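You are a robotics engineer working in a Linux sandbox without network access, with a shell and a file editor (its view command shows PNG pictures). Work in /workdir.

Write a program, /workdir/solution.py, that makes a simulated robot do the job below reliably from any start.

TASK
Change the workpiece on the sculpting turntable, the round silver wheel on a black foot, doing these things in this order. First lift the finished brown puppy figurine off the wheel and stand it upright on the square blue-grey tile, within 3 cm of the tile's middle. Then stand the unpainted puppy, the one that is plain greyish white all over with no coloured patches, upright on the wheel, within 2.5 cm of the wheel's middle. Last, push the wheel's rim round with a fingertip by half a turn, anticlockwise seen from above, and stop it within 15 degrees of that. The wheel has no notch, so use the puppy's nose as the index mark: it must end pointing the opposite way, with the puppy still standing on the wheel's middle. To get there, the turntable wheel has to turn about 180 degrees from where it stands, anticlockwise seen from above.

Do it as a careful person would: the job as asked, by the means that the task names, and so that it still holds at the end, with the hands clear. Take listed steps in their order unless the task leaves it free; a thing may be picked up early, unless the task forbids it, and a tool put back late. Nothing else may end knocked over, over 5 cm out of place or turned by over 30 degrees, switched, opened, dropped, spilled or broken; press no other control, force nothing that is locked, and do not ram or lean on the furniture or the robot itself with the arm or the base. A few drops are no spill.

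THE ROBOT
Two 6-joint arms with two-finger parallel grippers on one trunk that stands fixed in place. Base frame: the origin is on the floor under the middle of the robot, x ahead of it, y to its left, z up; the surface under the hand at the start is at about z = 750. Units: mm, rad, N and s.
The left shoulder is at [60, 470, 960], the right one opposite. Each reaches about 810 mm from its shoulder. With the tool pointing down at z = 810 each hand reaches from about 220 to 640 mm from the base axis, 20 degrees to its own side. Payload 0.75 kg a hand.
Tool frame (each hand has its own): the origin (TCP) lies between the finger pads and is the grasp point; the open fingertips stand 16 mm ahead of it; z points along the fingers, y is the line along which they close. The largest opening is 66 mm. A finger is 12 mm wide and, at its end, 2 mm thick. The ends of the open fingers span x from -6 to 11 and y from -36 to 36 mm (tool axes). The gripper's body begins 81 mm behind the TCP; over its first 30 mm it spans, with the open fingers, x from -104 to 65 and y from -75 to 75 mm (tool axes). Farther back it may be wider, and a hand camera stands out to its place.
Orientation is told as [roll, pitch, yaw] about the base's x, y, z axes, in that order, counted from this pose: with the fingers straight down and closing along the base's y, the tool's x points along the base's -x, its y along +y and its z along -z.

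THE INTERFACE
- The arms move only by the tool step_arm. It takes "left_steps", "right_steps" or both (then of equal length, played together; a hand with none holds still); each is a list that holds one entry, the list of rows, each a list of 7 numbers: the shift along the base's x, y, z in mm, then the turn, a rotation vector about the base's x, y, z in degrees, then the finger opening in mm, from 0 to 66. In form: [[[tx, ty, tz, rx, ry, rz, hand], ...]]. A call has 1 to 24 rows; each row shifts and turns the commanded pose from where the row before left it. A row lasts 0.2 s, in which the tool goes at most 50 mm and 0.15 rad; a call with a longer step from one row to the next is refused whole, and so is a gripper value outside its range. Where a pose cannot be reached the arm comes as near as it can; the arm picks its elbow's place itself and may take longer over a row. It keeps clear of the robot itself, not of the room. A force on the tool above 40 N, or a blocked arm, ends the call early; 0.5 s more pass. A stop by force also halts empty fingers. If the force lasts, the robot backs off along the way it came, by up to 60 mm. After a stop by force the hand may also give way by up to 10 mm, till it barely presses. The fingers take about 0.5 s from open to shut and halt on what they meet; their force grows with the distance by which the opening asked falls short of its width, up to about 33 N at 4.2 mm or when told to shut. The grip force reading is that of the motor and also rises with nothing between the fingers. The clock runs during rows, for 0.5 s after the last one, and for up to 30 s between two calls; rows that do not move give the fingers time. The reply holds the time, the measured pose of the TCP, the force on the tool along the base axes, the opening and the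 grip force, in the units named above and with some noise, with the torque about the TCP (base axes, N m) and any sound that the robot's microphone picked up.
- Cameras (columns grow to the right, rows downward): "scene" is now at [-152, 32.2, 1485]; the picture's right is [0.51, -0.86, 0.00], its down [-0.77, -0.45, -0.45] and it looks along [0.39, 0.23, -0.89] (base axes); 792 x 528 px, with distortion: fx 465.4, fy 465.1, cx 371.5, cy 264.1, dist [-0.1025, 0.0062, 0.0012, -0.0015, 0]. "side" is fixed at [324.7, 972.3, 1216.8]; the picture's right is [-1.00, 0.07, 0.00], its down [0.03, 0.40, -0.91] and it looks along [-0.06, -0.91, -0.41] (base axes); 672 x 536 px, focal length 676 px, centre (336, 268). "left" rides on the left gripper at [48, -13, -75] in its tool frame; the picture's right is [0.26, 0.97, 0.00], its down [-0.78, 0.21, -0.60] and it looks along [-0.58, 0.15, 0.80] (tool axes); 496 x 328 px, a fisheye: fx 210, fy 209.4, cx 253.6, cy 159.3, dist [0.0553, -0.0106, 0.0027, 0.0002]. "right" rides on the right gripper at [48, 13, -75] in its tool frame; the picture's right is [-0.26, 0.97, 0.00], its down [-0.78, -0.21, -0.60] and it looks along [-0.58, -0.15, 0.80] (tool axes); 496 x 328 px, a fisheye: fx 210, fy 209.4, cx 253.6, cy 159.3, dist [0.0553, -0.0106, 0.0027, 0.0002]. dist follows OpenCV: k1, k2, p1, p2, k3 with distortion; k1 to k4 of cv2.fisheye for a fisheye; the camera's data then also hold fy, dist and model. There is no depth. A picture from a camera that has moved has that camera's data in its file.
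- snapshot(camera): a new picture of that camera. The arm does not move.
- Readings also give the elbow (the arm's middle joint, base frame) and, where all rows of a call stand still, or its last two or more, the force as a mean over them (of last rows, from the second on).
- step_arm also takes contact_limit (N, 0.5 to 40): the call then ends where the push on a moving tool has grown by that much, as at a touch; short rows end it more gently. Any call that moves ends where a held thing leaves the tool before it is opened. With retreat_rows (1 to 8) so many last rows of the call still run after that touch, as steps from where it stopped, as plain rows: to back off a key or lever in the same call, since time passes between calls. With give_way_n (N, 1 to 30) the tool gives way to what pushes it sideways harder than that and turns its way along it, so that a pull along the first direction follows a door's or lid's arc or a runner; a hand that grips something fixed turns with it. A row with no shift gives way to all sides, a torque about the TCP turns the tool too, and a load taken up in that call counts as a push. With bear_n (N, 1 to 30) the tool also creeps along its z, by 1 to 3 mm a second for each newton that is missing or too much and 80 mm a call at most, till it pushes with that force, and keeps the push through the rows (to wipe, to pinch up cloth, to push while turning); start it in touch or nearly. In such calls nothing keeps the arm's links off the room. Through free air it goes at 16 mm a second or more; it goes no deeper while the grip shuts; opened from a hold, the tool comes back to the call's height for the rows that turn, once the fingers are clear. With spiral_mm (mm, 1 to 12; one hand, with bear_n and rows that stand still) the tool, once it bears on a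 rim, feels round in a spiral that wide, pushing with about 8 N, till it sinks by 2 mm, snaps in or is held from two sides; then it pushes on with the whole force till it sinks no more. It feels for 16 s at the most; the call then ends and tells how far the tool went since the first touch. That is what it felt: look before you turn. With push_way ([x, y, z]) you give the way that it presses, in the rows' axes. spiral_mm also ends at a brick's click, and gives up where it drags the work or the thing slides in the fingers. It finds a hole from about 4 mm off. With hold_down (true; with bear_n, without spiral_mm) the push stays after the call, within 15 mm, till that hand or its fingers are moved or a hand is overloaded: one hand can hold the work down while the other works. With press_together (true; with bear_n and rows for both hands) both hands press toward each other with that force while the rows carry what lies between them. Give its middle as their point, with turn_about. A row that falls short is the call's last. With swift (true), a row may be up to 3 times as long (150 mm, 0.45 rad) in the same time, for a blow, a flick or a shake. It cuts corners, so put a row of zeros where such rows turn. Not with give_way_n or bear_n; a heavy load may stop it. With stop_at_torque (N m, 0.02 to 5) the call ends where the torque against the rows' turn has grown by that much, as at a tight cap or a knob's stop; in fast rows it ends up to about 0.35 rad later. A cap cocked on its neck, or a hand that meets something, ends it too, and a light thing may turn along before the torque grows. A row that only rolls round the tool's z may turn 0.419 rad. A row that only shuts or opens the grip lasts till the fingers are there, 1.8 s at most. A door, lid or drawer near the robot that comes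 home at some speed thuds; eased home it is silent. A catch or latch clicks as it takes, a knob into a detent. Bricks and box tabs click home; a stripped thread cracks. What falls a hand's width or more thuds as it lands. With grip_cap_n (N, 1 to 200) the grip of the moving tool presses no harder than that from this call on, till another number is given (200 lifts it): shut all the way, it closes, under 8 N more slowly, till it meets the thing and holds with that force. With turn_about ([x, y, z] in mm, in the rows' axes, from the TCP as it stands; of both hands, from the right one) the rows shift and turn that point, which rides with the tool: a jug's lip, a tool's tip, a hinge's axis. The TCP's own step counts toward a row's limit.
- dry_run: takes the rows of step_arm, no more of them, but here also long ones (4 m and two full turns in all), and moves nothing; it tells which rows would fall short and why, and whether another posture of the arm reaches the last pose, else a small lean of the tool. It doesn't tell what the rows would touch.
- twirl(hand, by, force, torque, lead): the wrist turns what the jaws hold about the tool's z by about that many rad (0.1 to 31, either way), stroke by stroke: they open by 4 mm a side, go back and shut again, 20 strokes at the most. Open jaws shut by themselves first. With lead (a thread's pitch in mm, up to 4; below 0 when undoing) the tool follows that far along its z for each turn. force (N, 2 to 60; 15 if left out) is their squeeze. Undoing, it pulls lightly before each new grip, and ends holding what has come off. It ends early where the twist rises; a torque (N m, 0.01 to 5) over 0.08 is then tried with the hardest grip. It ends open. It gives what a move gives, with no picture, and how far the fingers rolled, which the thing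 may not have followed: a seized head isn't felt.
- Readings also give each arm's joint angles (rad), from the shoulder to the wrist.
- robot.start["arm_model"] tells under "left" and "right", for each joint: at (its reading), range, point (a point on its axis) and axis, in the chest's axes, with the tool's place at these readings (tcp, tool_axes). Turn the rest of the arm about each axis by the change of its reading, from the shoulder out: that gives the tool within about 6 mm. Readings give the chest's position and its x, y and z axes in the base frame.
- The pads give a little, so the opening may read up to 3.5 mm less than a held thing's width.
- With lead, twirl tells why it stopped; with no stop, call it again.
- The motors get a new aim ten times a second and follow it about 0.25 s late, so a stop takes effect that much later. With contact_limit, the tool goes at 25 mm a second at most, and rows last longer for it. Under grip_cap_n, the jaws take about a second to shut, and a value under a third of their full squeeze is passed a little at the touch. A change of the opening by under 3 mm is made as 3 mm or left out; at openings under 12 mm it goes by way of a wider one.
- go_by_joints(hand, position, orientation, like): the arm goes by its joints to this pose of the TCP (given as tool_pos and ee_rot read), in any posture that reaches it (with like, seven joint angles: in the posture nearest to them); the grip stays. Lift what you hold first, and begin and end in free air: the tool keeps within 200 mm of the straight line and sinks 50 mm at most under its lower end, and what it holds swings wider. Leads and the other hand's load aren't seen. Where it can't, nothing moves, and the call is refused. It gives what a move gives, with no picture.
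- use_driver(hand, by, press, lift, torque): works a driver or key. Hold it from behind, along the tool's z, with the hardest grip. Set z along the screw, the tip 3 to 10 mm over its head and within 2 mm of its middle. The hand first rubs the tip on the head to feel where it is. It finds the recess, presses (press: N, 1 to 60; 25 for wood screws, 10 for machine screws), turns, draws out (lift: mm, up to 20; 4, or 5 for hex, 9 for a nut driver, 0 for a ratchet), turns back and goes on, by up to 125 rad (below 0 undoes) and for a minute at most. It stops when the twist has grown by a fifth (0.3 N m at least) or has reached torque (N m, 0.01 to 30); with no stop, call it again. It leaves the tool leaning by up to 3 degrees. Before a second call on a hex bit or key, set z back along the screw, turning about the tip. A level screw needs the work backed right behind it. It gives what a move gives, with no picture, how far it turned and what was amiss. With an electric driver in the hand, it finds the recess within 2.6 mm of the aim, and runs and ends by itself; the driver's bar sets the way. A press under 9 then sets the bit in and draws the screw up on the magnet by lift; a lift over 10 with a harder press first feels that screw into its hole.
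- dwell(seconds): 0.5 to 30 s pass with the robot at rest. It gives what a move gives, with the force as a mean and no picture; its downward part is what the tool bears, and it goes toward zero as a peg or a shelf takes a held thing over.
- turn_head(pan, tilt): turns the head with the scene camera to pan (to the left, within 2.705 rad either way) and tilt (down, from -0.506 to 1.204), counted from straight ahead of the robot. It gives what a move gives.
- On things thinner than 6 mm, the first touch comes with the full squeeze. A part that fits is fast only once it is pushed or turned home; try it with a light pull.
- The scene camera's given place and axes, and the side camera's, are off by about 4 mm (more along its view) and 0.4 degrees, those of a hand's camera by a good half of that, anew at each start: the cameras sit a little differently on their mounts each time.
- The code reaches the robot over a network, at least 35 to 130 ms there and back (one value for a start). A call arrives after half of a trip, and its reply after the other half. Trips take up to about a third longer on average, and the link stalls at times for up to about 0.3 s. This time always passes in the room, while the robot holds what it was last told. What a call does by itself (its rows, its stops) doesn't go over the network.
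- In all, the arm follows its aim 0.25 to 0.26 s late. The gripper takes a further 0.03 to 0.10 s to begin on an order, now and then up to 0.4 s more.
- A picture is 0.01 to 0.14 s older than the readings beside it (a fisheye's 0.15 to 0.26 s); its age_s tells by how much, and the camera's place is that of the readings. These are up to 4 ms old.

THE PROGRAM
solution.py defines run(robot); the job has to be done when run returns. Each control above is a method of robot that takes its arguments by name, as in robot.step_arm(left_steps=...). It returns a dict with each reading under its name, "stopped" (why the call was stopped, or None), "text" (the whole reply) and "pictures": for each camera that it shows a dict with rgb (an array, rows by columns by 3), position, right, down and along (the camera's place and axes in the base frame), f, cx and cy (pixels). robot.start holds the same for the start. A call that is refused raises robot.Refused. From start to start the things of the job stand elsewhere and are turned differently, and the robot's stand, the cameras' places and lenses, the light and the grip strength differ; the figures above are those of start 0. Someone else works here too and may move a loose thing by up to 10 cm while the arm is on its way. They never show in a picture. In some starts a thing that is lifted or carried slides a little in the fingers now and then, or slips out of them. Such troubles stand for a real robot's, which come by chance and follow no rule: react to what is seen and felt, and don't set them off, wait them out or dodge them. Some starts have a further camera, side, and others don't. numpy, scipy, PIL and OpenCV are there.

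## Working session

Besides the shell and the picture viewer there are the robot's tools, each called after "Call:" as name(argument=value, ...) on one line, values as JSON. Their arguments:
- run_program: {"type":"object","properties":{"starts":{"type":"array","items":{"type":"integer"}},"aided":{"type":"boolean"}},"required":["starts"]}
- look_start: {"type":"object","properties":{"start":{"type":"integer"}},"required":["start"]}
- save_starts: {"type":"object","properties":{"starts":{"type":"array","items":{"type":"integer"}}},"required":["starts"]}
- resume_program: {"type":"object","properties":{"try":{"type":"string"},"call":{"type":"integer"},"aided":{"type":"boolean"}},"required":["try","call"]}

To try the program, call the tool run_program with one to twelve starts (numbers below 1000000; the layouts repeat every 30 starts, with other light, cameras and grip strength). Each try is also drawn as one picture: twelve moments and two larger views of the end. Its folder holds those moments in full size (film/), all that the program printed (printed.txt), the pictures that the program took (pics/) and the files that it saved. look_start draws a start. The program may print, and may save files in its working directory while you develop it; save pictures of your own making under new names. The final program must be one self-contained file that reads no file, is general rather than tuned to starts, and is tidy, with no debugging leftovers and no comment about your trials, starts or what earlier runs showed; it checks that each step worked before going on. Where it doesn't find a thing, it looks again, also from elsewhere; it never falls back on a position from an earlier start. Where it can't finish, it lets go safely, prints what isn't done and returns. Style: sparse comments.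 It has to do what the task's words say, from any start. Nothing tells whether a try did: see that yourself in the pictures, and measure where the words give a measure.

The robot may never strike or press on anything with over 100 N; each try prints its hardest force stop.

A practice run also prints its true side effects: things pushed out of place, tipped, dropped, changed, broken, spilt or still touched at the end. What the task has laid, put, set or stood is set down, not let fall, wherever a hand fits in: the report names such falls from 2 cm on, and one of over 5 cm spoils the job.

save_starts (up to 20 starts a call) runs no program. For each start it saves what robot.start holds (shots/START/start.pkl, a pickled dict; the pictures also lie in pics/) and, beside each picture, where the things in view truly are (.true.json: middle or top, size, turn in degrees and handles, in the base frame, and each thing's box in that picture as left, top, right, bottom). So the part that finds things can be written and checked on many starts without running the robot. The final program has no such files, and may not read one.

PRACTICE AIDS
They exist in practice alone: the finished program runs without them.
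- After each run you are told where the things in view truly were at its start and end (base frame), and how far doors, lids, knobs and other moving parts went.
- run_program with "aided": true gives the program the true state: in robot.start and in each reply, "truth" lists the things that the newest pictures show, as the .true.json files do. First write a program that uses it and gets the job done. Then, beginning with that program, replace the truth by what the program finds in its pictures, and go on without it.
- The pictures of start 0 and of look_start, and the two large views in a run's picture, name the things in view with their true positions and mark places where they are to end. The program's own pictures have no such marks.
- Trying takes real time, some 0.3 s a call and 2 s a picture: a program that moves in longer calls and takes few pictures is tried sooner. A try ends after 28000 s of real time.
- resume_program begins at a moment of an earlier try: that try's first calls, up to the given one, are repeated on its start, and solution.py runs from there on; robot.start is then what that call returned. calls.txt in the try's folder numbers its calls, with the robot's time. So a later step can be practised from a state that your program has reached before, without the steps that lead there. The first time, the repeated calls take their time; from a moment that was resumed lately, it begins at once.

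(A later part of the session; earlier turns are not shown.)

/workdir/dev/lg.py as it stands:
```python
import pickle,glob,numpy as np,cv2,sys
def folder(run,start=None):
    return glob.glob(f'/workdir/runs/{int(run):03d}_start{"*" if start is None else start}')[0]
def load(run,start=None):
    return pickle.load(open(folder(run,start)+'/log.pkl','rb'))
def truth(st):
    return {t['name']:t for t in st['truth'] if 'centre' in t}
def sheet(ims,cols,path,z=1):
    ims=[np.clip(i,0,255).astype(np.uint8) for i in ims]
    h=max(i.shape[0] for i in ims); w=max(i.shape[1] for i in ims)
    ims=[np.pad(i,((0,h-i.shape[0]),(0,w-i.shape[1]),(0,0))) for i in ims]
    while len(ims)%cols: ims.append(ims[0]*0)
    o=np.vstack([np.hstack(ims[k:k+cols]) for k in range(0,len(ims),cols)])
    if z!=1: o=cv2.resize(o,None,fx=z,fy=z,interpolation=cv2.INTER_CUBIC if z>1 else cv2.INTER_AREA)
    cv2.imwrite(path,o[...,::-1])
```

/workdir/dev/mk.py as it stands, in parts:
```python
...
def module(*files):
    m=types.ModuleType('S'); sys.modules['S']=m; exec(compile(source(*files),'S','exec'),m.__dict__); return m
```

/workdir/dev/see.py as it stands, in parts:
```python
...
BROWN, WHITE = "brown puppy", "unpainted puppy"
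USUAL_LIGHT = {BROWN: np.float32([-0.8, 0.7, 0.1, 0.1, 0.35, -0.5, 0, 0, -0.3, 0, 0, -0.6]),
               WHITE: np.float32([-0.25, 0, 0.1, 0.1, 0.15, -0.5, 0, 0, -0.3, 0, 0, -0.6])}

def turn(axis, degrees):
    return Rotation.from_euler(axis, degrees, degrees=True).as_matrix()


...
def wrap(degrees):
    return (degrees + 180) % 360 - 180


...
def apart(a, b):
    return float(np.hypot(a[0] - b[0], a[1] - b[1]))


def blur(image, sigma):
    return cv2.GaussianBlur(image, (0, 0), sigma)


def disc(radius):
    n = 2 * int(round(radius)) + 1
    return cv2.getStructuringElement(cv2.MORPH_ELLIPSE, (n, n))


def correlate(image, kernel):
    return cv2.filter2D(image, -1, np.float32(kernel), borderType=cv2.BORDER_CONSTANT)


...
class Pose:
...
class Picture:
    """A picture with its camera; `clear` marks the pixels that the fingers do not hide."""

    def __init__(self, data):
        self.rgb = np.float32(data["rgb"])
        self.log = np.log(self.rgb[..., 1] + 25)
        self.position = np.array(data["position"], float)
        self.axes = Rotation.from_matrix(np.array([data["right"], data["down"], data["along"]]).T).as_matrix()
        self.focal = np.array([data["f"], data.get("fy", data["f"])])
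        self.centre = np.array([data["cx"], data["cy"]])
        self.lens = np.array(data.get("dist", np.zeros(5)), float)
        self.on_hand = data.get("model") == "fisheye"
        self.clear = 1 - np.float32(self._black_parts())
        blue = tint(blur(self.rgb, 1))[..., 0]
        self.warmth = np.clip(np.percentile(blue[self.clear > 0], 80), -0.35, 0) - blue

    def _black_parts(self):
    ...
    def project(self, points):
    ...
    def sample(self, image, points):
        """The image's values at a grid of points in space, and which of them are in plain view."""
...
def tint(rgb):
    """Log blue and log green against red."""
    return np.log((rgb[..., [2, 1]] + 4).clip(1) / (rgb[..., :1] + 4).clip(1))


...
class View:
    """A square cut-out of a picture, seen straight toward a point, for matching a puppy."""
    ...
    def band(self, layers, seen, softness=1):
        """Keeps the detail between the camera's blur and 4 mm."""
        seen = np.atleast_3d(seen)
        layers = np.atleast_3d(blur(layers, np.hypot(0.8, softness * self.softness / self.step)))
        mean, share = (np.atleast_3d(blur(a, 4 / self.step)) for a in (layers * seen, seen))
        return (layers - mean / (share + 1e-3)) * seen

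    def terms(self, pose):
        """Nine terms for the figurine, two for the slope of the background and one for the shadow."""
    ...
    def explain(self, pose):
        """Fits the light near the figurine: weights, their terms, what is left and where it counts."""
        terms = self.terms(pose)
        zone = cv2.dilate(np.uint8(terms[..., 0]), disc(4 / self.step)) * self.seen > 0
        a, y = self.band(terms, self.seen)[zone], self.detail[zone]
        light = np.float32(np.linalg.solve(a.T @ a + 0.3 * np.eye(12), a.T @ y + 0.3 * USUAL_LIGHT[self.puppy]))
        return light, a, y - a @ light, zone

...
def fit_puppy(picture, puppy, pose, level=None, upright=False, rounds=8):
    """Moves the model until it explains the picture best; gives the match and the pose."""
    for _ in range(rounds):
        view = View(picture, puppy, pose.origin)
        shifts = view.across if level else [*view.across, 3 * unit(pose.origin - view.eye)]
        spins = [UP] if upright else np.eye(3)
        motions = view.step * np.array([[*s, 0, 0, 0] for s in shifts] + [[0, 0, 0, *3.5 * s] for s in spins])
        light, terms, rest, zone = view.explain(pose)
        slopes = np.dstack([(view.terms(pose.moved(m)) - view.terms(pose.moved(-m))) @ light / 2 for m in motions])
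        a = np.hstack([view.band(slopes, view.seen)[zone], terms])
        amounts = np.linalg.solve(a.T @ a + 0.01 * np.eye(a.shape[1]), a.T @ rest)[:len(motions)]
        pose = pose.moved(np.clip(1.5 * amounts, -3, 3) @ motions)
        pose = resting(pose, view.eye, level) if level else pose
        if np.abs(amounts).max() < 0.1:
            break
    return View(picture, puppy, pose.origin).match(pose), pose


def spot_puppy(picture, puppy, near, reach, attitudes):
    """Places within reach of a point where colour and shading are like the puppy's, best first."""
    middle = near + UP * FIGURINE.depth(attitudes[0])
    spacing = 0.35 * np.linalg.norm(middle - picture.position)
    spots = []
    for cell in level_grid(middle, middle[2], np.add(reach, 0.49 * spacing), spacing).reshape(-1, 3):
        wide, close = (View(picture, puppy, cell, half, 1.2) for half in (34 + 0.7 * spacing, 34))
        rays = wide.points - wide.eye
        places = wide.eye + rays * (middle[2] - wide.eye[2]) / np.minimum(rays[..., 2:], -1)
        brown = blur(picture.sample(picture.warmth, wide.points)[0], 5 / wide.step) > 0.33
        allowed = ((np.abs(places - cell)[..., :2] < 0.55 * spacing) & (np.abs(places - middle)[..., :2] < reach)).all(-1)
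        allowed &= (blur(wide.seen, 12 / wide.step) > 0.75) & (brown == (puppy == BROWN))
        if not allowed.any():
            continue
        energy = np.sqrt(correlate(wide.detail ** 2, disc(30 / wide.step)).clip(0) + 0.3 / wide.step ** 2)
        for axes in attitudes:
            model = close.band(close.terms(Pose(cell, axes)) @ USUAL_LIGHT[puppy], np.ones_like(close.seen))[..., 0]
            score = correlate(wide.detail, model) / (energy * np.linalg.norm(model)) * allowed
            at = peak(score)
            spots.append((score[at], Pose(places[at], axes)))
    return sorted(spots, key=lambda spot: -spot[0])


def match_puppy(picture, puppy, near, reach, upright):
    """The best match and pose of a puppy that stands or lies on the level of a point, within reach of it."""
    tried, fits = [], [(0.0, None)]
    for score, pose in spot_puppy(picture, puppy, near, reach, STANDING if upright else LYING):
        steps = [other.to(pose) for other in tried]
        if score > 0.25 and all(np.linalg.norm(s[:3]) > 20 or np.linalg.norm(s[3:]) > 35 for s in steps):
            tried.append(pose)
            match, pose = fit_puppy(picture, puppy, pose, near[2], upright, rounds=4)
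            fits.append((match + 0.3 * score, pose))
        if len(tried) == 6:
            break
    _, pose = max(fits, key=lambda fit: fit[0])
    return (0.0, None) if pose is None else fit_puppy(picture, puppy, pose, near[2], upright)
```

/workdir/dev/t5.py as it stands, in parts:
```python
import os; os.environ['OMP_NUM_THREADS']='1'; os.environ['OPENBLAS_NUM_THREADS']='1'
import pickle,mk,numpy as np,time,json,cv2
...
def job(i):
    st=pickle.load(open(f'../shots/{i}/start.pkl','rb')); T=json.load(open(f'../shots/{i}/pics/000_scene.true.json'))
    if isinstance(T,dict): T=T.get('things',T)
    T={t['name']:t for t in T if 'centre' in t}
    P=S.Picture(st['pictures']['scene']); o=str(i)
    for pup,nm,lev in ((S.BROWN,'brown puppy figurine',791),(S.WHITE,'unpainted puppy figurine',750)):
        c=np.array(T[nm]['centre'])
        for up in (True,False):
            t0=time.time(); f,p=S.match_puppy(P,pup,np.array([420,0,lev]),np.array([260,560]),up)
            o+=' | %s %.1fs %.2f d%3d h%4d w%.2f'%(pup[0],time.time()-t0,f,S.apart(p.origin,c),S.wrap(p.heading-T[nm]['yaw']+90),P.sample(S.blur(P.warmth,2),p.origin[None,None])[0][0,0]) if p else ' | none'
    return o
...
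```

```bash
cd /workdir/dev; cat > t6.py <<'E'
import os; os.environ['OMP_NUM_THREADS']='1'; os.environ['OPENBLAS_NUM_THREADS']='1'
import pickle,mk,numpy as np,time,json,cv2
from lg import *
S=mk.module('see.py'); np.set_printoptions(precision=2,suppress=True,linewidth=170)
ims=[]
for i in (1,6,7,9,10,15):
    st=pickle.load(open(f'../shots/{i}/start.pkl','rb')); T=json.load(open(f'../shots/{i}/pics/000_scene.true.json'))
    if isinstance(T,dict): T=T.get('things',T)
    T={t['name']:t for t in T if 'centre' in t}
    P=S.Picture(st['pictures']['scene']); c=np.array(T['unpainted puppy figurine']['centre'],float)
    sp=S.spot_puppy(P,S.WHITE,np.array([420,0,750]),np.array([260,560]),S.STANDING)
    im=(P.rgb*(0.6+0.4*P.clear[...,None])).astype(np.uint8).copy(); got=[]
    for sc,p in sp:
        if len(got)<6 and all(S.apart(p.origin,g)>25 for g in got):
            got.append(p.origin); u=P.project(p.origin).astype(int); cv2.circle(im,tuple(u),16,(255,0,0),1); cv2.putText(im,'%.2f'%sc,tuple(u+[16,0]),0,.5,(255,0,0),1)
    cv2.circle(im,tuple(P.project(c).astype(int)),22,(0,255,0),1); ims.append(im)
sheet(ims,2,'a.png')
E
python t6.py
```

```text
(no output)
```

View /workdir/dev/a.png

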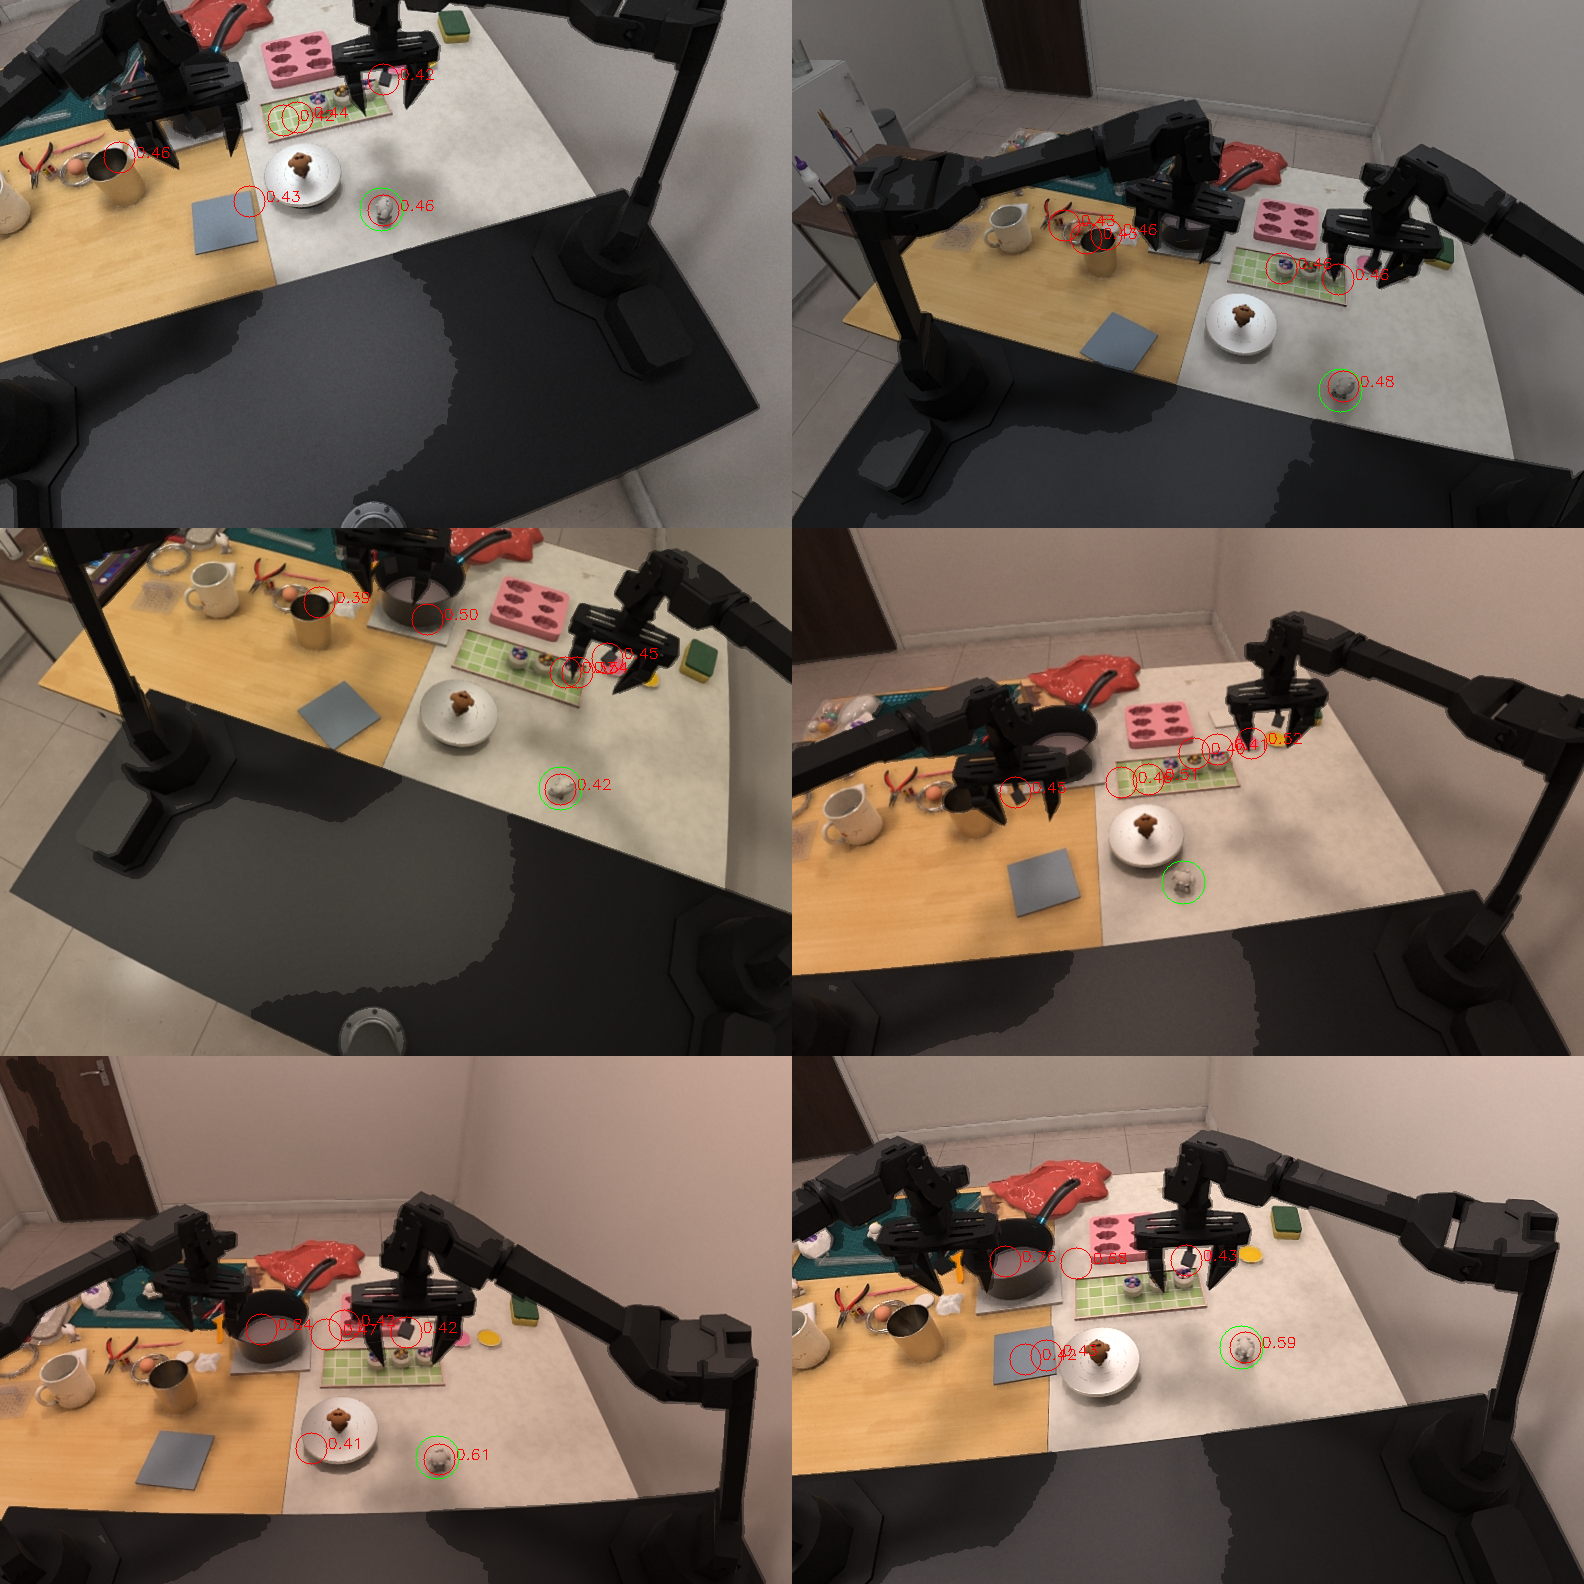

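```bash
cd /workdir/dev; cat > t7.py <<'E'
import os; os.environ['OMP_NUM_THREADS']='1'; os.environ['OPENBLAS_NUM_THREADS']='1'
import pickle,mk,numpy as np,time,json,cv2
from lg import *
S=mk.module('see.py'); np.set_printoptions(precision=2,suppress=True,linewidth=170)
ims=[];L=[]
for i in range(20):
    st=pickle.load(open(f'../shots/{i}/start.pkl','rb')); T=json.load(open(f'../shots/{i}/pics/000_scene.true.json'))
    if isinstance(T,dict): T=T.get('things',T)
    T={t['name']:t for t in T if 'centre' in t}; t=T['unpainted puppy figurine']
    P=S.Picture(st['pictures']['scene']); c=np.array(t['centre'],float)
    best=max((S.fit_puppy(P,S.WHITE,S.Pose(c+[dx,dy,2],S.turn('z',t['yaw']-90+a)),750,True,5) for dx in(-6,6) for dy in(-6,6) for a in (0,180)),key=lambda x:x[0])
    p=best[1]; v=S.View(P,S.WHITE,p.origin); l,a,rest,zone=v.explain(p); L.append(l)
    print(i,round(best[0],2),round(S.wrap(p.heading-t['yaw']+90)),p.origin-c,l,round(float(v.detail[zone].std()),3))
    ims.append(np.hstack([v.detail,v.band(v.terms(p),v.seen)@l,v.band(v.terms(p),v.seen)@S.USUAL_LIGHT[S.WHITE]])[...,None].repeat(3,2)*900+128)
print(np.mean(L,0),np.std(L,0))
sheet(ims,4,'a.png',2)
E
python t7.py
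```

```text
0 0.58 -2 [8.65 4.14 2.  ] [-0.23  0.    0.13 -0.07  0.33 -0.78  0.3   0.27 -0.63  0.34  0.08 -0.87] 0.095
1 0.65 -1 [-2.45 -5.25  2.  ] [-0.33  0.    0.21  0.07  0.41 -0.61 -0.07 -0.2  -0.63  0.29 -0.01 -0.41] 0.095
2 0.27 164 [10.88  3.76  2.  ] [ 0.16  0.    0.25 -0.29 -0.13 -0.37 -0.18  0.33 -0.37  0.09  0.29 -0.23] 0.075
3 0.74 -1 [ 1.99 -4.59  2.  ] [-0.36  0.    0.17  0.31  0.35 -0.52  0.49 -0.22 -0.25 -0.01 -0.2  -0.46] 0.076
4 0.74 1 [-0.63  4.6   2.  ] [-0.39  0.    0.1   0.06  0.06 -0.91  0.85 -0.33 -0.31  0.18 -0.14 -0.76] 0.102
5 0.73 0 [ 5.76 -5.02  2.  ] [-0.34  0.    0.07  0.35  0.37 -0.4  -0.   -0.16 -0.14  0.17 -0.36 -0.19] 0.06
6 0.71 0 [ 6.68 -5.22  2.  ] [-0.42  0.    0.11  0.18  0.13 -0.54 -0.2  -0.4  -0.46  0.2  -0.15 -0.45] 0.08
7 0.74 1 [ 3.29 -2.91  2.  ] [-0.42  0.   -0.1   0.21  0.41 -0.45 -0.14 -0.25 -0.45  0.36 -0.14 -0.35] 0.067
8 0.74 -2 [-3.54  0.31  2.  ] [-0.27  0.    0.17 -0.02  0.27 -0.79  0.52  0.3  -0.5   0.12  0.12 -0.5 ] 0.081
9 0.66 -2 [ 3.94 -0.21  2.  ] [-0.29  0.    0.08  0.15  0.31 -0.54  0.57 -0.26 -0.5   0.31 -0.08 -0.64] 0.074
10 0.78 2 [-4.53  0.63  2.  ] [-0.31  0.    0.21  0.16  0.23 -0.68  0.26 -0.4  -0.51  0.17 -0.08 -0.66] 0.078
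11 0.59 -2 [2.09 3.96 2.  ] [-0.35  0.   -0.    0.07  0.25 -0.5   0.24 -0.16 -0.34  0.3  -0.1  -0.27] 0.061
12 0.75 1 [6.43 2.97 2.  ] [-0.44  0.    0.17  0.3   0.34 -0.55  0.59 -0.63 -0.57  0.15 -0.29 -0.72] 0.09
13 0.7 -1 [  0.56 -10.35   2.  ] [-0.41  0.    0.03  0.22  0.32 -0.6  -0.07 -0.05 -0.08  0.18 -0.24 -0.27] 0.069
14 0.69 1 [-3.87  1.8   2.  ] [-0.33  0.    0.05  0.1   0.19 -0.58  0.7  -0.06 -0.6   0.22  0.   -0.8 ] 0.073
15 0.74 2 [-4.5  -6.21  2.  ] [-0.44  0.    0.29  0.29  0.42 -0.65 -0.2  -0.88 -0.23  0.04 -0.41 -0.5 ] 0.095
16 0.69 -1 [-1.08 -5.6   2.  ] [-0.45  0.    0.12  0.27  0.41 -0.53  0.1  -0.45 -0.41  0.03 -0.34 -0.81] 0.08
17 0.73 0 [9.56 1.38 2.  ] [-0.28  0.    0.1   0.3   0.29 -0.46  0.37 -0.3  -0.36  0.18 -0.16 -0.39] 0.069
18 0.7 -1 [ 4.8  -3.63  2.  ] [-0.4   0.    0.06  0.09  0.37 -0.53  0.12 -0.22 -0.59  0.42 -0.11 -0.19] 0.08
19 0.72 1 [2.33 2.61 2.  ] [-0.44  0.   -0.08  0.27  0.35 -0.32  0.1  -0.12 -0.38  0.24 -0.35 -0.55] 0.056
[-0.34  0.    0.11  0.15  0.28 -0.56  0.22 -0.21 -0.42  0.2  -0.13 -0.5 ] [0.13 0.   0.1  0.15 0.13 0.14 0.32 0.28 0.15 0.11 0.17 0.21]
```

View /workdir/dev/a.png

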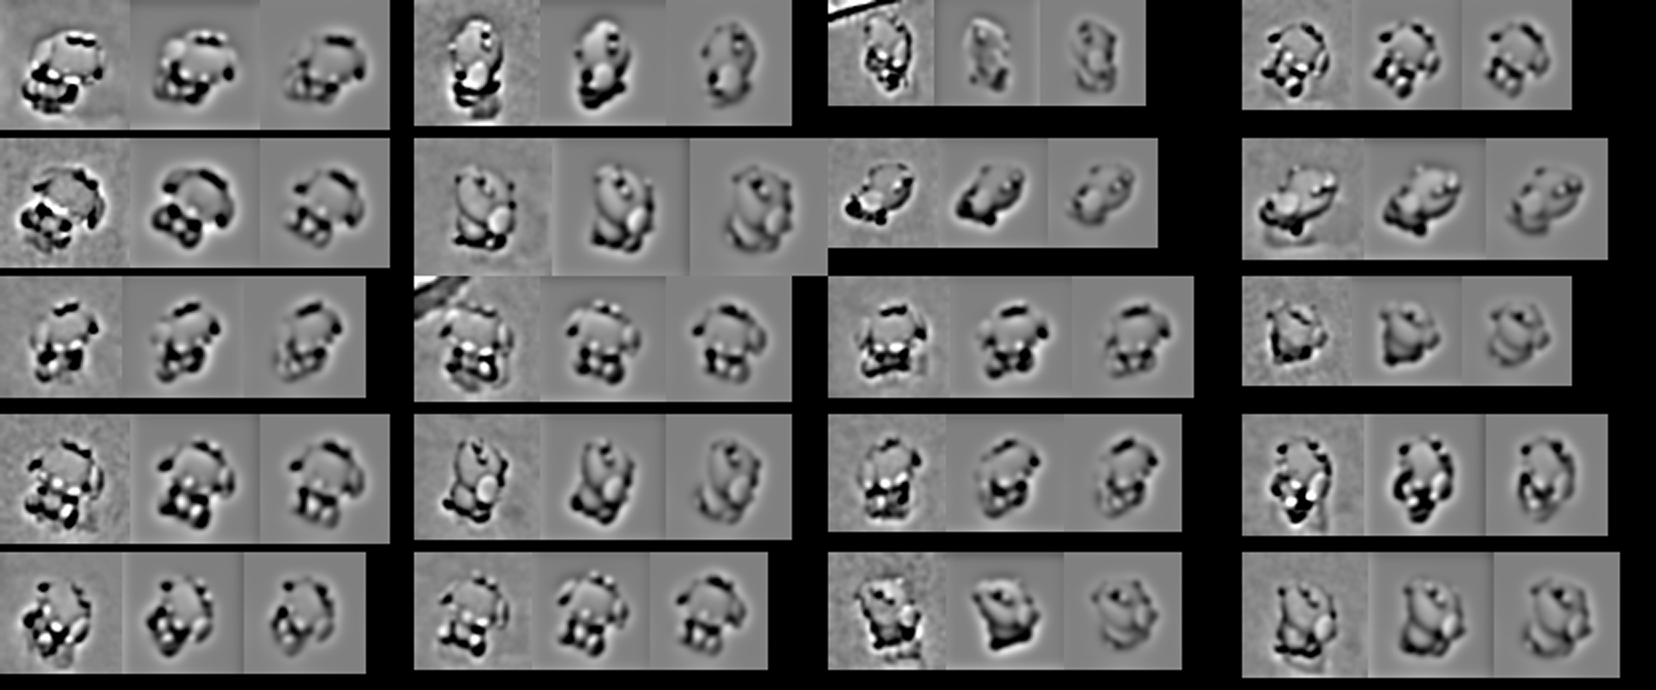

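```bash
cd /workdir/dev; python - <<'E'
s=open('see.py').read()
s=s.replace("WHITE: np.float32([-0.25, 0, 0.1, 0.1, 0.15, -0.5, 0, 0, -0.3, 0, 0, -0.6])","WHITE: np.float32([-0.35, 0, 0.1, 0.1, 0.25, -0.6, 0, 0, -0.4, 0, 0, -0.6])")
s=s.replace("View(picture, puppy, cell, half, 1.2)","View(picture, puppy, cell, half, 1.6)")
s=s.replace('''        energy = np.sqrt(correlate(wide.detail ** 2, disc(30 / wide.step)).clip(0) + 0.3 / wide.step ** 2)
        for axes in attitudes:
            model = close.band(close.terms(Pose(cell, axes)) @ USUAL_LIGHT[puppy], np.ones_like(close.seen))[..., 0]
            score = correlate(wide.detail, model) / (energy * np.linalg.norm(model)) * allowed
''','''        window = np.clip((34 - np.linalg.norm(close.offsets, axis=-1)) / 6, 0, 1)
        energy = correlate(wide.detail ** 2, window)
        for axes in attitudes:
            model = close.band(close.terms(Pose(cell, axes)) @ USUAL_LIGHT[puppy], np.ones_like(close.seen))[..., 0]
            score = 2 * correlate(wide.detail, model * window) / (energy + (model ** 2 * window).sum()) * allowed
''')
s=s.replace("fits.append((match + 0.3 * score, pose))","fits.append((match + 0.5 * score, pose))")
open('see.py','w').write(s)
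t=open('t5.py').read().replace("for up in (True,False):","for up in (True,):").replace("            o+=","            sp=S.spot_puppy(P,pup,np.array([420,0,lev]),np.array([260,560]),S.STANDING); o+=' || true %.2f false %.2f'%(max([a for a,b in sp if S.apart(b.origin,c)<25]+[0]),max([a for a,b in sp if S.apart(b.origin,c)>25]+[0]))\n            o+=")
open('t5.py','w').write(t)
E
python t5.py 2>&1 | grep -v Warn
```

```text
0 || true 0.75 false 0.42 | b 3.6s 0.90 d 13 h   0 w0.92 || true 0.49 false 0.40 | u 5.0s 0.61 d  8 h   0 w0.09
1 || true 0.73 false 0.41 | b 3.7s 0.88 d  6 h   0 w0.79 || true 0.41 false 0.43 | u 4.6s 0.39 d  4 h   0 w0.08
2 || true 0.71 false 0.42 | b 4.1s 0.89 d 11 h   0 w0.86 || true 0.61 false 0.35 | u 4.1s 0.65 d 14 h   2 w0.11
3 || true 0.67 false 0.42 | b 3.3s 0.87 d  5 h   0 w0.82 || true 0.58 false 0.39 | u 4.5s 0.66 d  6 h   0 w0.03
4 || true 0.74 false 0.41 | b 4.5s 0.89 d  4 h   0 w0.85 || true 0.53 false 0.47 | u 4.9s 0.74 d  4 h   0 w0.15
5 || true 0.75 false 0.45 | b 4.6s 0.89 d  5 h   0 w0.79 || true 0.51 false 0.43 | u 5.2s 0.72 d  7 h  -1 w0.11
6 || true 0.67 false 0.39 | b 3.5s 0.85 d  8 h   1 w0.73 || true 0.38 false 0.42 | u 4.3s 0.71 d  8 h  -2 w0.06
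7 || true 0.82 false 0.41 | b 3.5s 0.90 d  4 h   0 w0.89 || true 0.42 false 0.41 | u 4.8s 0.76 d  3 h   0 w0.09
8 || true 0.73 false 0.43 | b 4.1s 0.88 d  2 h   0 w0.75 || true 0.68 false 0.39 | u 4.8s 0.75 d  3 h  -2 w0.09
9 || true 0.72 false 0.48 | b 3.9s 0.90 d  5 h   0 w0.86 || true 0.40 false 0.43 | u 4.8s 0.67 d  4 h   0 w0.03
10 || true 0.74 false 0.43 | b 4.1s 0.84 d  5 h  -2 w0.82 || true 0.61 false 0.45 | u 4.8s 0.76 d  5 h   1 w0.03
11 || true 0.73 false 0.40 | b 4.0s 0.90 d  6 h   1 w0.78 || true 0.60 false 0.37 | u 4.7s 0.74 d  5 h   0 w0.06
12 || true 0.74 false 0.42 | b 4.3s 0.83 d  8 h   2 w0.89 || true 0.67 false 0.38 | u 3.9s 0.77 d  7 h   0 w0.08
13 || true 0.61 false 0.42 | b 4.3s 0.84 d 10 h   0 w0.87 || true 0.68 false 0.44 | u 4.1s 0.68 d 10 h   1 w0.10
14 || true 0.82 false 0.45 | b 3.6s 0.90 d  4 h   0 w0.86 || true 0.54 false 0.37 | u 4.7s 0.70 d  4 h   1 w0.09
15 || true 0.70 false 0.41 | b 3.9s 0.88 d  6 h   0 w0.79 || true 0.57 false 0.42 | u 4.6s 0.68 d  8 h  -2 w0.02
16 || true 0.71 false 0.45 | b 3.8s 0.88 d  3 h   0 w0.79 || true 0.42 false 0.38 | u 4.7s 0.69 d  5 h  -1 w0.06
17 || true 0.75 false 0.48 | b 4.4s 0.88 d  9 h   0 w0.90 || true 0.62 false 0.46 | u 4.2s 0.75 d  9 h   0 w0.11
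18 || true 0.69 false 0.41 | b 3.6s 0.83 d  6 h  -1 w0.84 || true 0.38 false 0.42 | u 4.5s 0.70 d  6 h  -2 w0.06
19 || true 0.75 false 0.46 | b 4.4s 0.91 d  4 h   0 w0.83 || true 0.60 false 0.38 | u 4.6s 0.66 d  3 h  -2 w0.11
```

```bash
cd /workdir/dev; cat > t8.py <<'E'
import os; os.environ['OMP_NUM_THREADS']='1'; os.environ['OPENBLAS_NUM_THREADS']='1'
import pickle,mk,numpy as np,time,json,cv2
from lg import *
S=mk.module('see.py'); np.set_printoptions(precision=2,suppress=True,linewidth=170)
for i in (1,0,6):
    st=pickle.load(open(f'../shots/{i}/start.pkl','rb')); T=json.load(open(f'../shots/{i}/pics/000_scene.true.json'))
    if isinstance(T,dict): T=T.get('things',T)
    T={t['name']:t for t in T if 'centre' in t}; t=T['unpainted puppy figurine']
    P=S.Picture(st['pictures']['scene']); c=np.array(t['centre'],float)
    sp=[(a,b) for a,b in S.spot_puppy(P,S.WHITE,np.array([420,0,750]),np.array([260,560]),S.STANDING) if S.apart(b.origin,c)<25]
    print([(round(float(a),2),round(S.wrap(b.heading-t['yaw']+90))) for a,b in sp])
    p=sp[0][1]
    for k in range(10):
        f,p=S.fit_puppy(P,S.WHITE,p,750,True,1); print(round(f,2),p.origin-c,round(S.wrap(p.heading-t['yaw']+90),1))
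E
python t8.py
```

```text
[(0.41, -11), (0.4, 49), (0.37, 169), (0.32, 9), (0.31, -31), (0.3, -51), (0.29, 69), (0.29, 149), (0.29, -91), (0.29, -171), (0.28, 29), (0.27, 169), (0.26, -111), (0.26, 129), (0.25, 89), (0.24, 149), (0.23, -171), (0.23, -71), (0.21, 49), (0.17, 169)]
0.55 [-1.33 -7.22  2.  ] -2.6
0.51 [-1.52 -3.35  2.  ] 1.6
0.52 [-0.45 -7.36  2.  ] -1.8
0.41 [-2.47 -3.16  2.  ] -0.7
0.43 [ 0.18 -7.86  2.  ] -3.0
0.38 [-2.77 -3.06  2.  ] -0.7
0.43 [ 0.27 -7.88  2.  ] -3.1
0.37 [-2.78 -3.1   2.  ] -1.1
0.42 [ 0.26 -7.92  2.  ] -3.0
0.38 [-2.75 -3.11  2.  ] -1.0
[(0.49, -3), (0.36, 17), (0.32, -83), (0.32, 177), (0.3, 157), (0.3, 157), (0.24, 137), (0.24, 37), (0.23, -163), (0.23, 97), (0.21, 117), (0.21, 177), (0.21, 77), (0.21, -3), (0.21, 57), (0.19, -83), (0.19, -23), (0.15, -43)]
0.46 [9.53 4.75 2.  ] -3.2
0.47 [6.56 3.69 2.  ] -4.7
0.53 [9.07 4.4  2.  ] -2.8
0.53 [6.84 3.81 2.  ] -3.2
0.56 [8.82 4.34 2.  ] -2.3
0.55 [6.88 4.07 2.  ] -2.3
0.58 [8.66 4.13 2.  ] -2.5
0.58 [7.12 4.08 2.  ] -2.3
0.59 [8.42 4.11 2.  ] -2.1
0.6 [7.2  4.17 2.  ] -1.5
[(0.38, -172), (0.38, -152), (0.37, -12), (0.35, -132), (0.34, 28), (0.33, 88), (0.33, 128), (0.31, -32), (0.31, -112), (0.3, 68), (0.3, -12), (0.3, 148), (0.3, -92), (0.29, 168), (0.29, 48), (0.27, -52), (0.26, 8), (0.25, 68), (0.23, -92), (0.23, -52)]
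0.38 [ 5.07 -3.9   2.  ] -178.0
0.45 [ 6.91 -5.09  2.  ] -177.0
0.47 [ 8.21 -5.25  2.  ] -177.3
0.49 [ 8.53 -5.79  2.  ] -175.9
0.47 [ 8.49 -5.37  2.  ] -175.5
0.48 [ 8.31 -5.75  2.  ] -176.9
0.47 [ 8.62 -5.37  2.  ] -176.6
0.48 [ 8.44 -5.73  2.  ] -177.3
0.48 [ 8.63 -5.44  2.  ] -175.5
0.48 [ 8.38 -5.65  2.  ] -177.4
```

```bash
cd /workdir/dev; python - <<'E'
s=open('see.py').read()
s=s.replace("np.clip(1.5 * amounts, -3, 3)","np.clip(amounts, -3, 3)")
s=s.replace('''        blue = tint(blur(self.rgb, 1))[..., 0]
        self.warmth = np.clip(np.percentile(blue[self.clear > 0], 80), -0.35, 0) - blue
''','''        self.tint = tint(blur(self.rgb, 1))
        self.grey = np.clip(np.percentile(self.tint[self.clear > 0, 0], 80), -0.35, 0)
''')
s=s.replace('''        brown = blur(picture.sample(picture.warmth, wide.points)[0], 5 / wide.step) > 0.33
''','''        tints = picture.sample(picture.tint, wide.points)[0]
        colour, colour_squared = (blur(t, 6 / wide.step) for t in (tints, tints ** 2))
        brown = colour[..., 0] < picture.grey - 0.33
        patchy = np.sqrt((colour_squared - colour ** 2).sum(-1).clip(0)) * (puppy == WHITE)
''')
s=s.replace('''            score = 2 * correlate(wide.detail, model * window) / (energy + (model ** 2 * window).sum()) * allowed
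''','''            score = 2 * correlate(wide.detail, model * window) / (energy + (model ** 2 * window).sum())
            score = (score - patchy) * allowed
''')
s=s.replace("if len(tried) == 6:","if len(tried) == 8:").replace("if score > 0.25 and","if score > 0.15 and")
s=s.replace('''`clear` marks what the fingers do not hide, `warmth` is brownness."""''','''`clear` marks the pixels that the robot's black parts do not hide."""''')
s=s.replace('''`clear` marks the pixels that the fingers do not hide."""''','''`clear` marks the pixels that the robot's black parts do not hide."""''')
open('see.py','w').write(s)
t=open('t5.py').read().replace(" w%.2f'%","'%").replace(",P.sample(S.blur(P.warmth,2),p.origin[None,None])[0][0,0])",")")
open('t5.py','w').write(t)
E
python t5.py 2>&1 | grep -v Warn
python - <<'E'
import pickle,json,numpy as np
for i in range(20):
    T=json.load(open(f'/workdir/shots/{i}/pics/000_scene.true.json'))
    if isinstance(T,dict): T=T.get('things',T)
    T={t['name']:t for t in T if 'centre' in t}
    print(i,T['turntable wheel']['centre'][:2],T['grey work tile']['centre'][:2],T['unpainted puppy figurine']['centre'][:2],T['unpainted puppy figurine']['yaw'])
st=pickle.load(open('/workdir/shots/0/start.pkl','rb')); print(st['arm_model']['left'], st.keys())
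E
```

```text
0 || true 0.75 false 0.42 | b 4.1s 0.91 d 13 h   0 || true 0.46 false 0.35 | u 4.5s 0.62 d  8 h  -1
1 || true 0.73 false 0.41 | b 4.2s 0.88 d  6 h   0 || true 0.39 false 0.34 | u 4.2s 0.71 d  5 h   0
2 || true 0.71 false 0.42 | b 3.5s 0.89 d 11 h   0 || true 0.60 false 0.31 | u 4.1s 0.66 d 14 h   1
3 || true 0.67 false 0.42 | b 2.9s 0.87 d  5 h   0 || true 0.56 false 0.34 | u 4.6s 0.76 d  5 h   0
4 || true 0.74 false 0.43 | b 4.4s 0.89 d  4 h   0 || true 0.50 false 0.37 | u 5.0s 0.74 d  4 h   0
5 || true 0.75 false 0.45 | b 4.5s 0.89 d  5 h   0 || true 0.49 false 0.33 | u 5.2s 0.74 d  7 h   0
6 || true 0.67 false 0.45 | b 4.2s 0.88 d  9 h   0 || true 0.37 false 0.37 | u 4.8s 0.71 d  8 h   0
7 || true 0.82 false 0.41 | b 4.1s 0.90 d  4 h   0 || true 0.38 false 0.38 | u 4.9s 0.78 d  3 h   0
8 || true 0.73 false 0.43 | b 4.2s 0.88 d  2 h   0 || true 0.65 false 0.30 | u 5.0s 0.75 d  4 h  -1
9 || true 0.72 false 0.48 | b 3.9s 0.90 d  5 h   0 || true 0.38 false 0.37 | u 4.9s 0.67 d  4 h   0
10 || true 0.74 false 0.43 | b 4.1s 0.88 d  5 h   0 || true 0.59 false 0.42 | u 5.1s 0.80 d  4 h   1
11 || true 0.73 false 0.40 | b 3.9s 0.90 d  6 h   1 || true 0.57 false 0.34 | u 4.8s 0.74 d  5 h   0
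12 || true 0.74 false 0.42 | b 4.2s 0.89 d  8 h   0 || true 0.64 false 0.35 | u 4.9s 0.77 d  7 h   0
13 || true 0.61 false 0.42 | b 4.5s 0.85 d 10 h   0 || true 0.66 false 0.37 | u 5.0s 0.73 d  9 h   0
14 || true 0.82 false 0.45 | b 4.1s 0.90 d  4 h   0 || true 0.52 false 0.34 | u 4.9s 0.69 d  4 h   0
15 || true 0.70 false 0.41 | b 4.1s 0.88 d  6 h   0 || true 0.56 false 0.39 | u 5.0s 0.73 d  7 h   1
16 || true 0.71 false 0.45 | b 3.8s 0.88 d  3 h  -1 || true 0.37 false 0.31 | u 4.9s 0.75 d  5 h   0
17 || true 0.75 false 0.48 | b 4.6s 0.88 d  9 h   0 || true 0.60 false 0.35 | u 4.3s 0.75 d  9 h   0
18 || true 0.69 false 0.41 | b 3.7s 0.87 d  5 h   0 || true 0.36 false 0.40 | u 4.3s 0.72 d  6 h  -2
19 || true 0.75 false 0.46 | b 4.2s 0.91 d  4 h   0 || true 0.58 false 0.37 | u 4.3s 0.79 d  3 h   0
0 [370.0, 50.0] [293.0, 374.0] [276.0, -108.0] -67.0
1 [420.0, -50.0] [381.0, 121.0] [298.0, -178.0] 161.0
2 [370.0, -50.0] [272.0, 140.0] [435.0, -236.0] -170.0
3 [420.0, 50.0] [408.0, 230.0] [383.0, -182.0] -125.0
4 [370.0, 0.0] [343.0, 162.0] [295.0, -214.0] -110.0
5 [370.0, -50.0] [305.0, 129.0] [275.0, -274.0] 16.0
6 [370.0, 0.0] [272.0, 238.0] [280.0, -217.0] 142.0
7 [370.0, 50.0] [300.0, 272.0] [289.0, -174.0] 136.0
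8 [370.0, -50.0] [309.0, 126.0] [337.0, -280.0] -72.0
9 [420.0, -50.0] [360.0, 157.0] [311.0, -107.0] -118.0
10 [370.0, 50.0] [324.0, 372.0] [301.0, -136.0] -82.0
11 [370.0, 50.0] [301.0, 342.0] [389.0, -74.0] 68.0
12 [370.0, 0.0] [307.0, 301.0] [359.0, -256.0] -124.0
13 [370.0, -100.0] [256.0, 58.0] [413.0, -302.0] 8.0
14 [370.0, 50.0] [268.0, 280.0] [393.0, -214.0] -65.0
15 [370.0, 50.0] [427.0, 200.0] [368.0, -227.0] -166.0
16 [370.0, 50.0] [436.0, 223.0] [316.0, -155.0] -144.0
17 [370.0, 0.0] [426.0, 169.0] [398.0, -232.0] -118.0
18 [420.0, 50.0] [490.0, 244.0] [313.0, -114.0] 44.0
19 [370.0, -50.0] [357.0, 108.0] [378.0, -262.0] 31.0
{'at': [0.71558, 0.17104, 0.0, 1.5804, 0.0, 1.39993, 0.71454], 'range': [[-3.05433, 3.05433], [-1.81514, 1.22173], [0.0, 0.0], [0.03491, 3.10669], [-3.05433, 3.05433], [-1.8326, 2.19911], [-3.05433, 3.05433]], 'point': [[60.0, 470.0, -48.0], [60.0, 470.0, 0.0], [60.0, 470.0, 0.0], [142.8, 398.0, 285.5], [291.3, 268.9, 249.6], [365.6, 204.4, 231.6], [364.8, 205.1, 126.8]], 'axis': [[0.0, 0.0, -1.0], [0.656, 0.7547, 0.0], [0.0, 0.0, 0.0], [0.656, 0.7547, 0.0], [-0.7425, 0.6454, 0.1797], [0.656, 0.7547, 0.0], [0.0074, -0.0064, 1.0]], 'slides': [False, False, False, False, False, False, False], 'tcp': [364.2, 205.7, 31.9], 'tool_axes': [[-1.0, 0.0002, 0.0066], [0.0002, 1.0, 0.0064], [-0.0066, 0.0064, -1.0]]} dict_keys(['stopped', 'text', 't', 'left_tool_pos', 'left_ee_rot', 'left_contact_force', 'left_ft_torque', 'left_opening', 'left_finger_force', 'left_joint angles', 'left_elbow', 'right_tool_pos', 'right_ee_rot', 'right_contact_force', 'right_ft_torque', 'right_opening', 'right_finger_force', 'right_joint angles', 'right_elbow', 'chest position', 'chest axes', 'head pan, tilt', 'pictures', 'arm_model'])
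```

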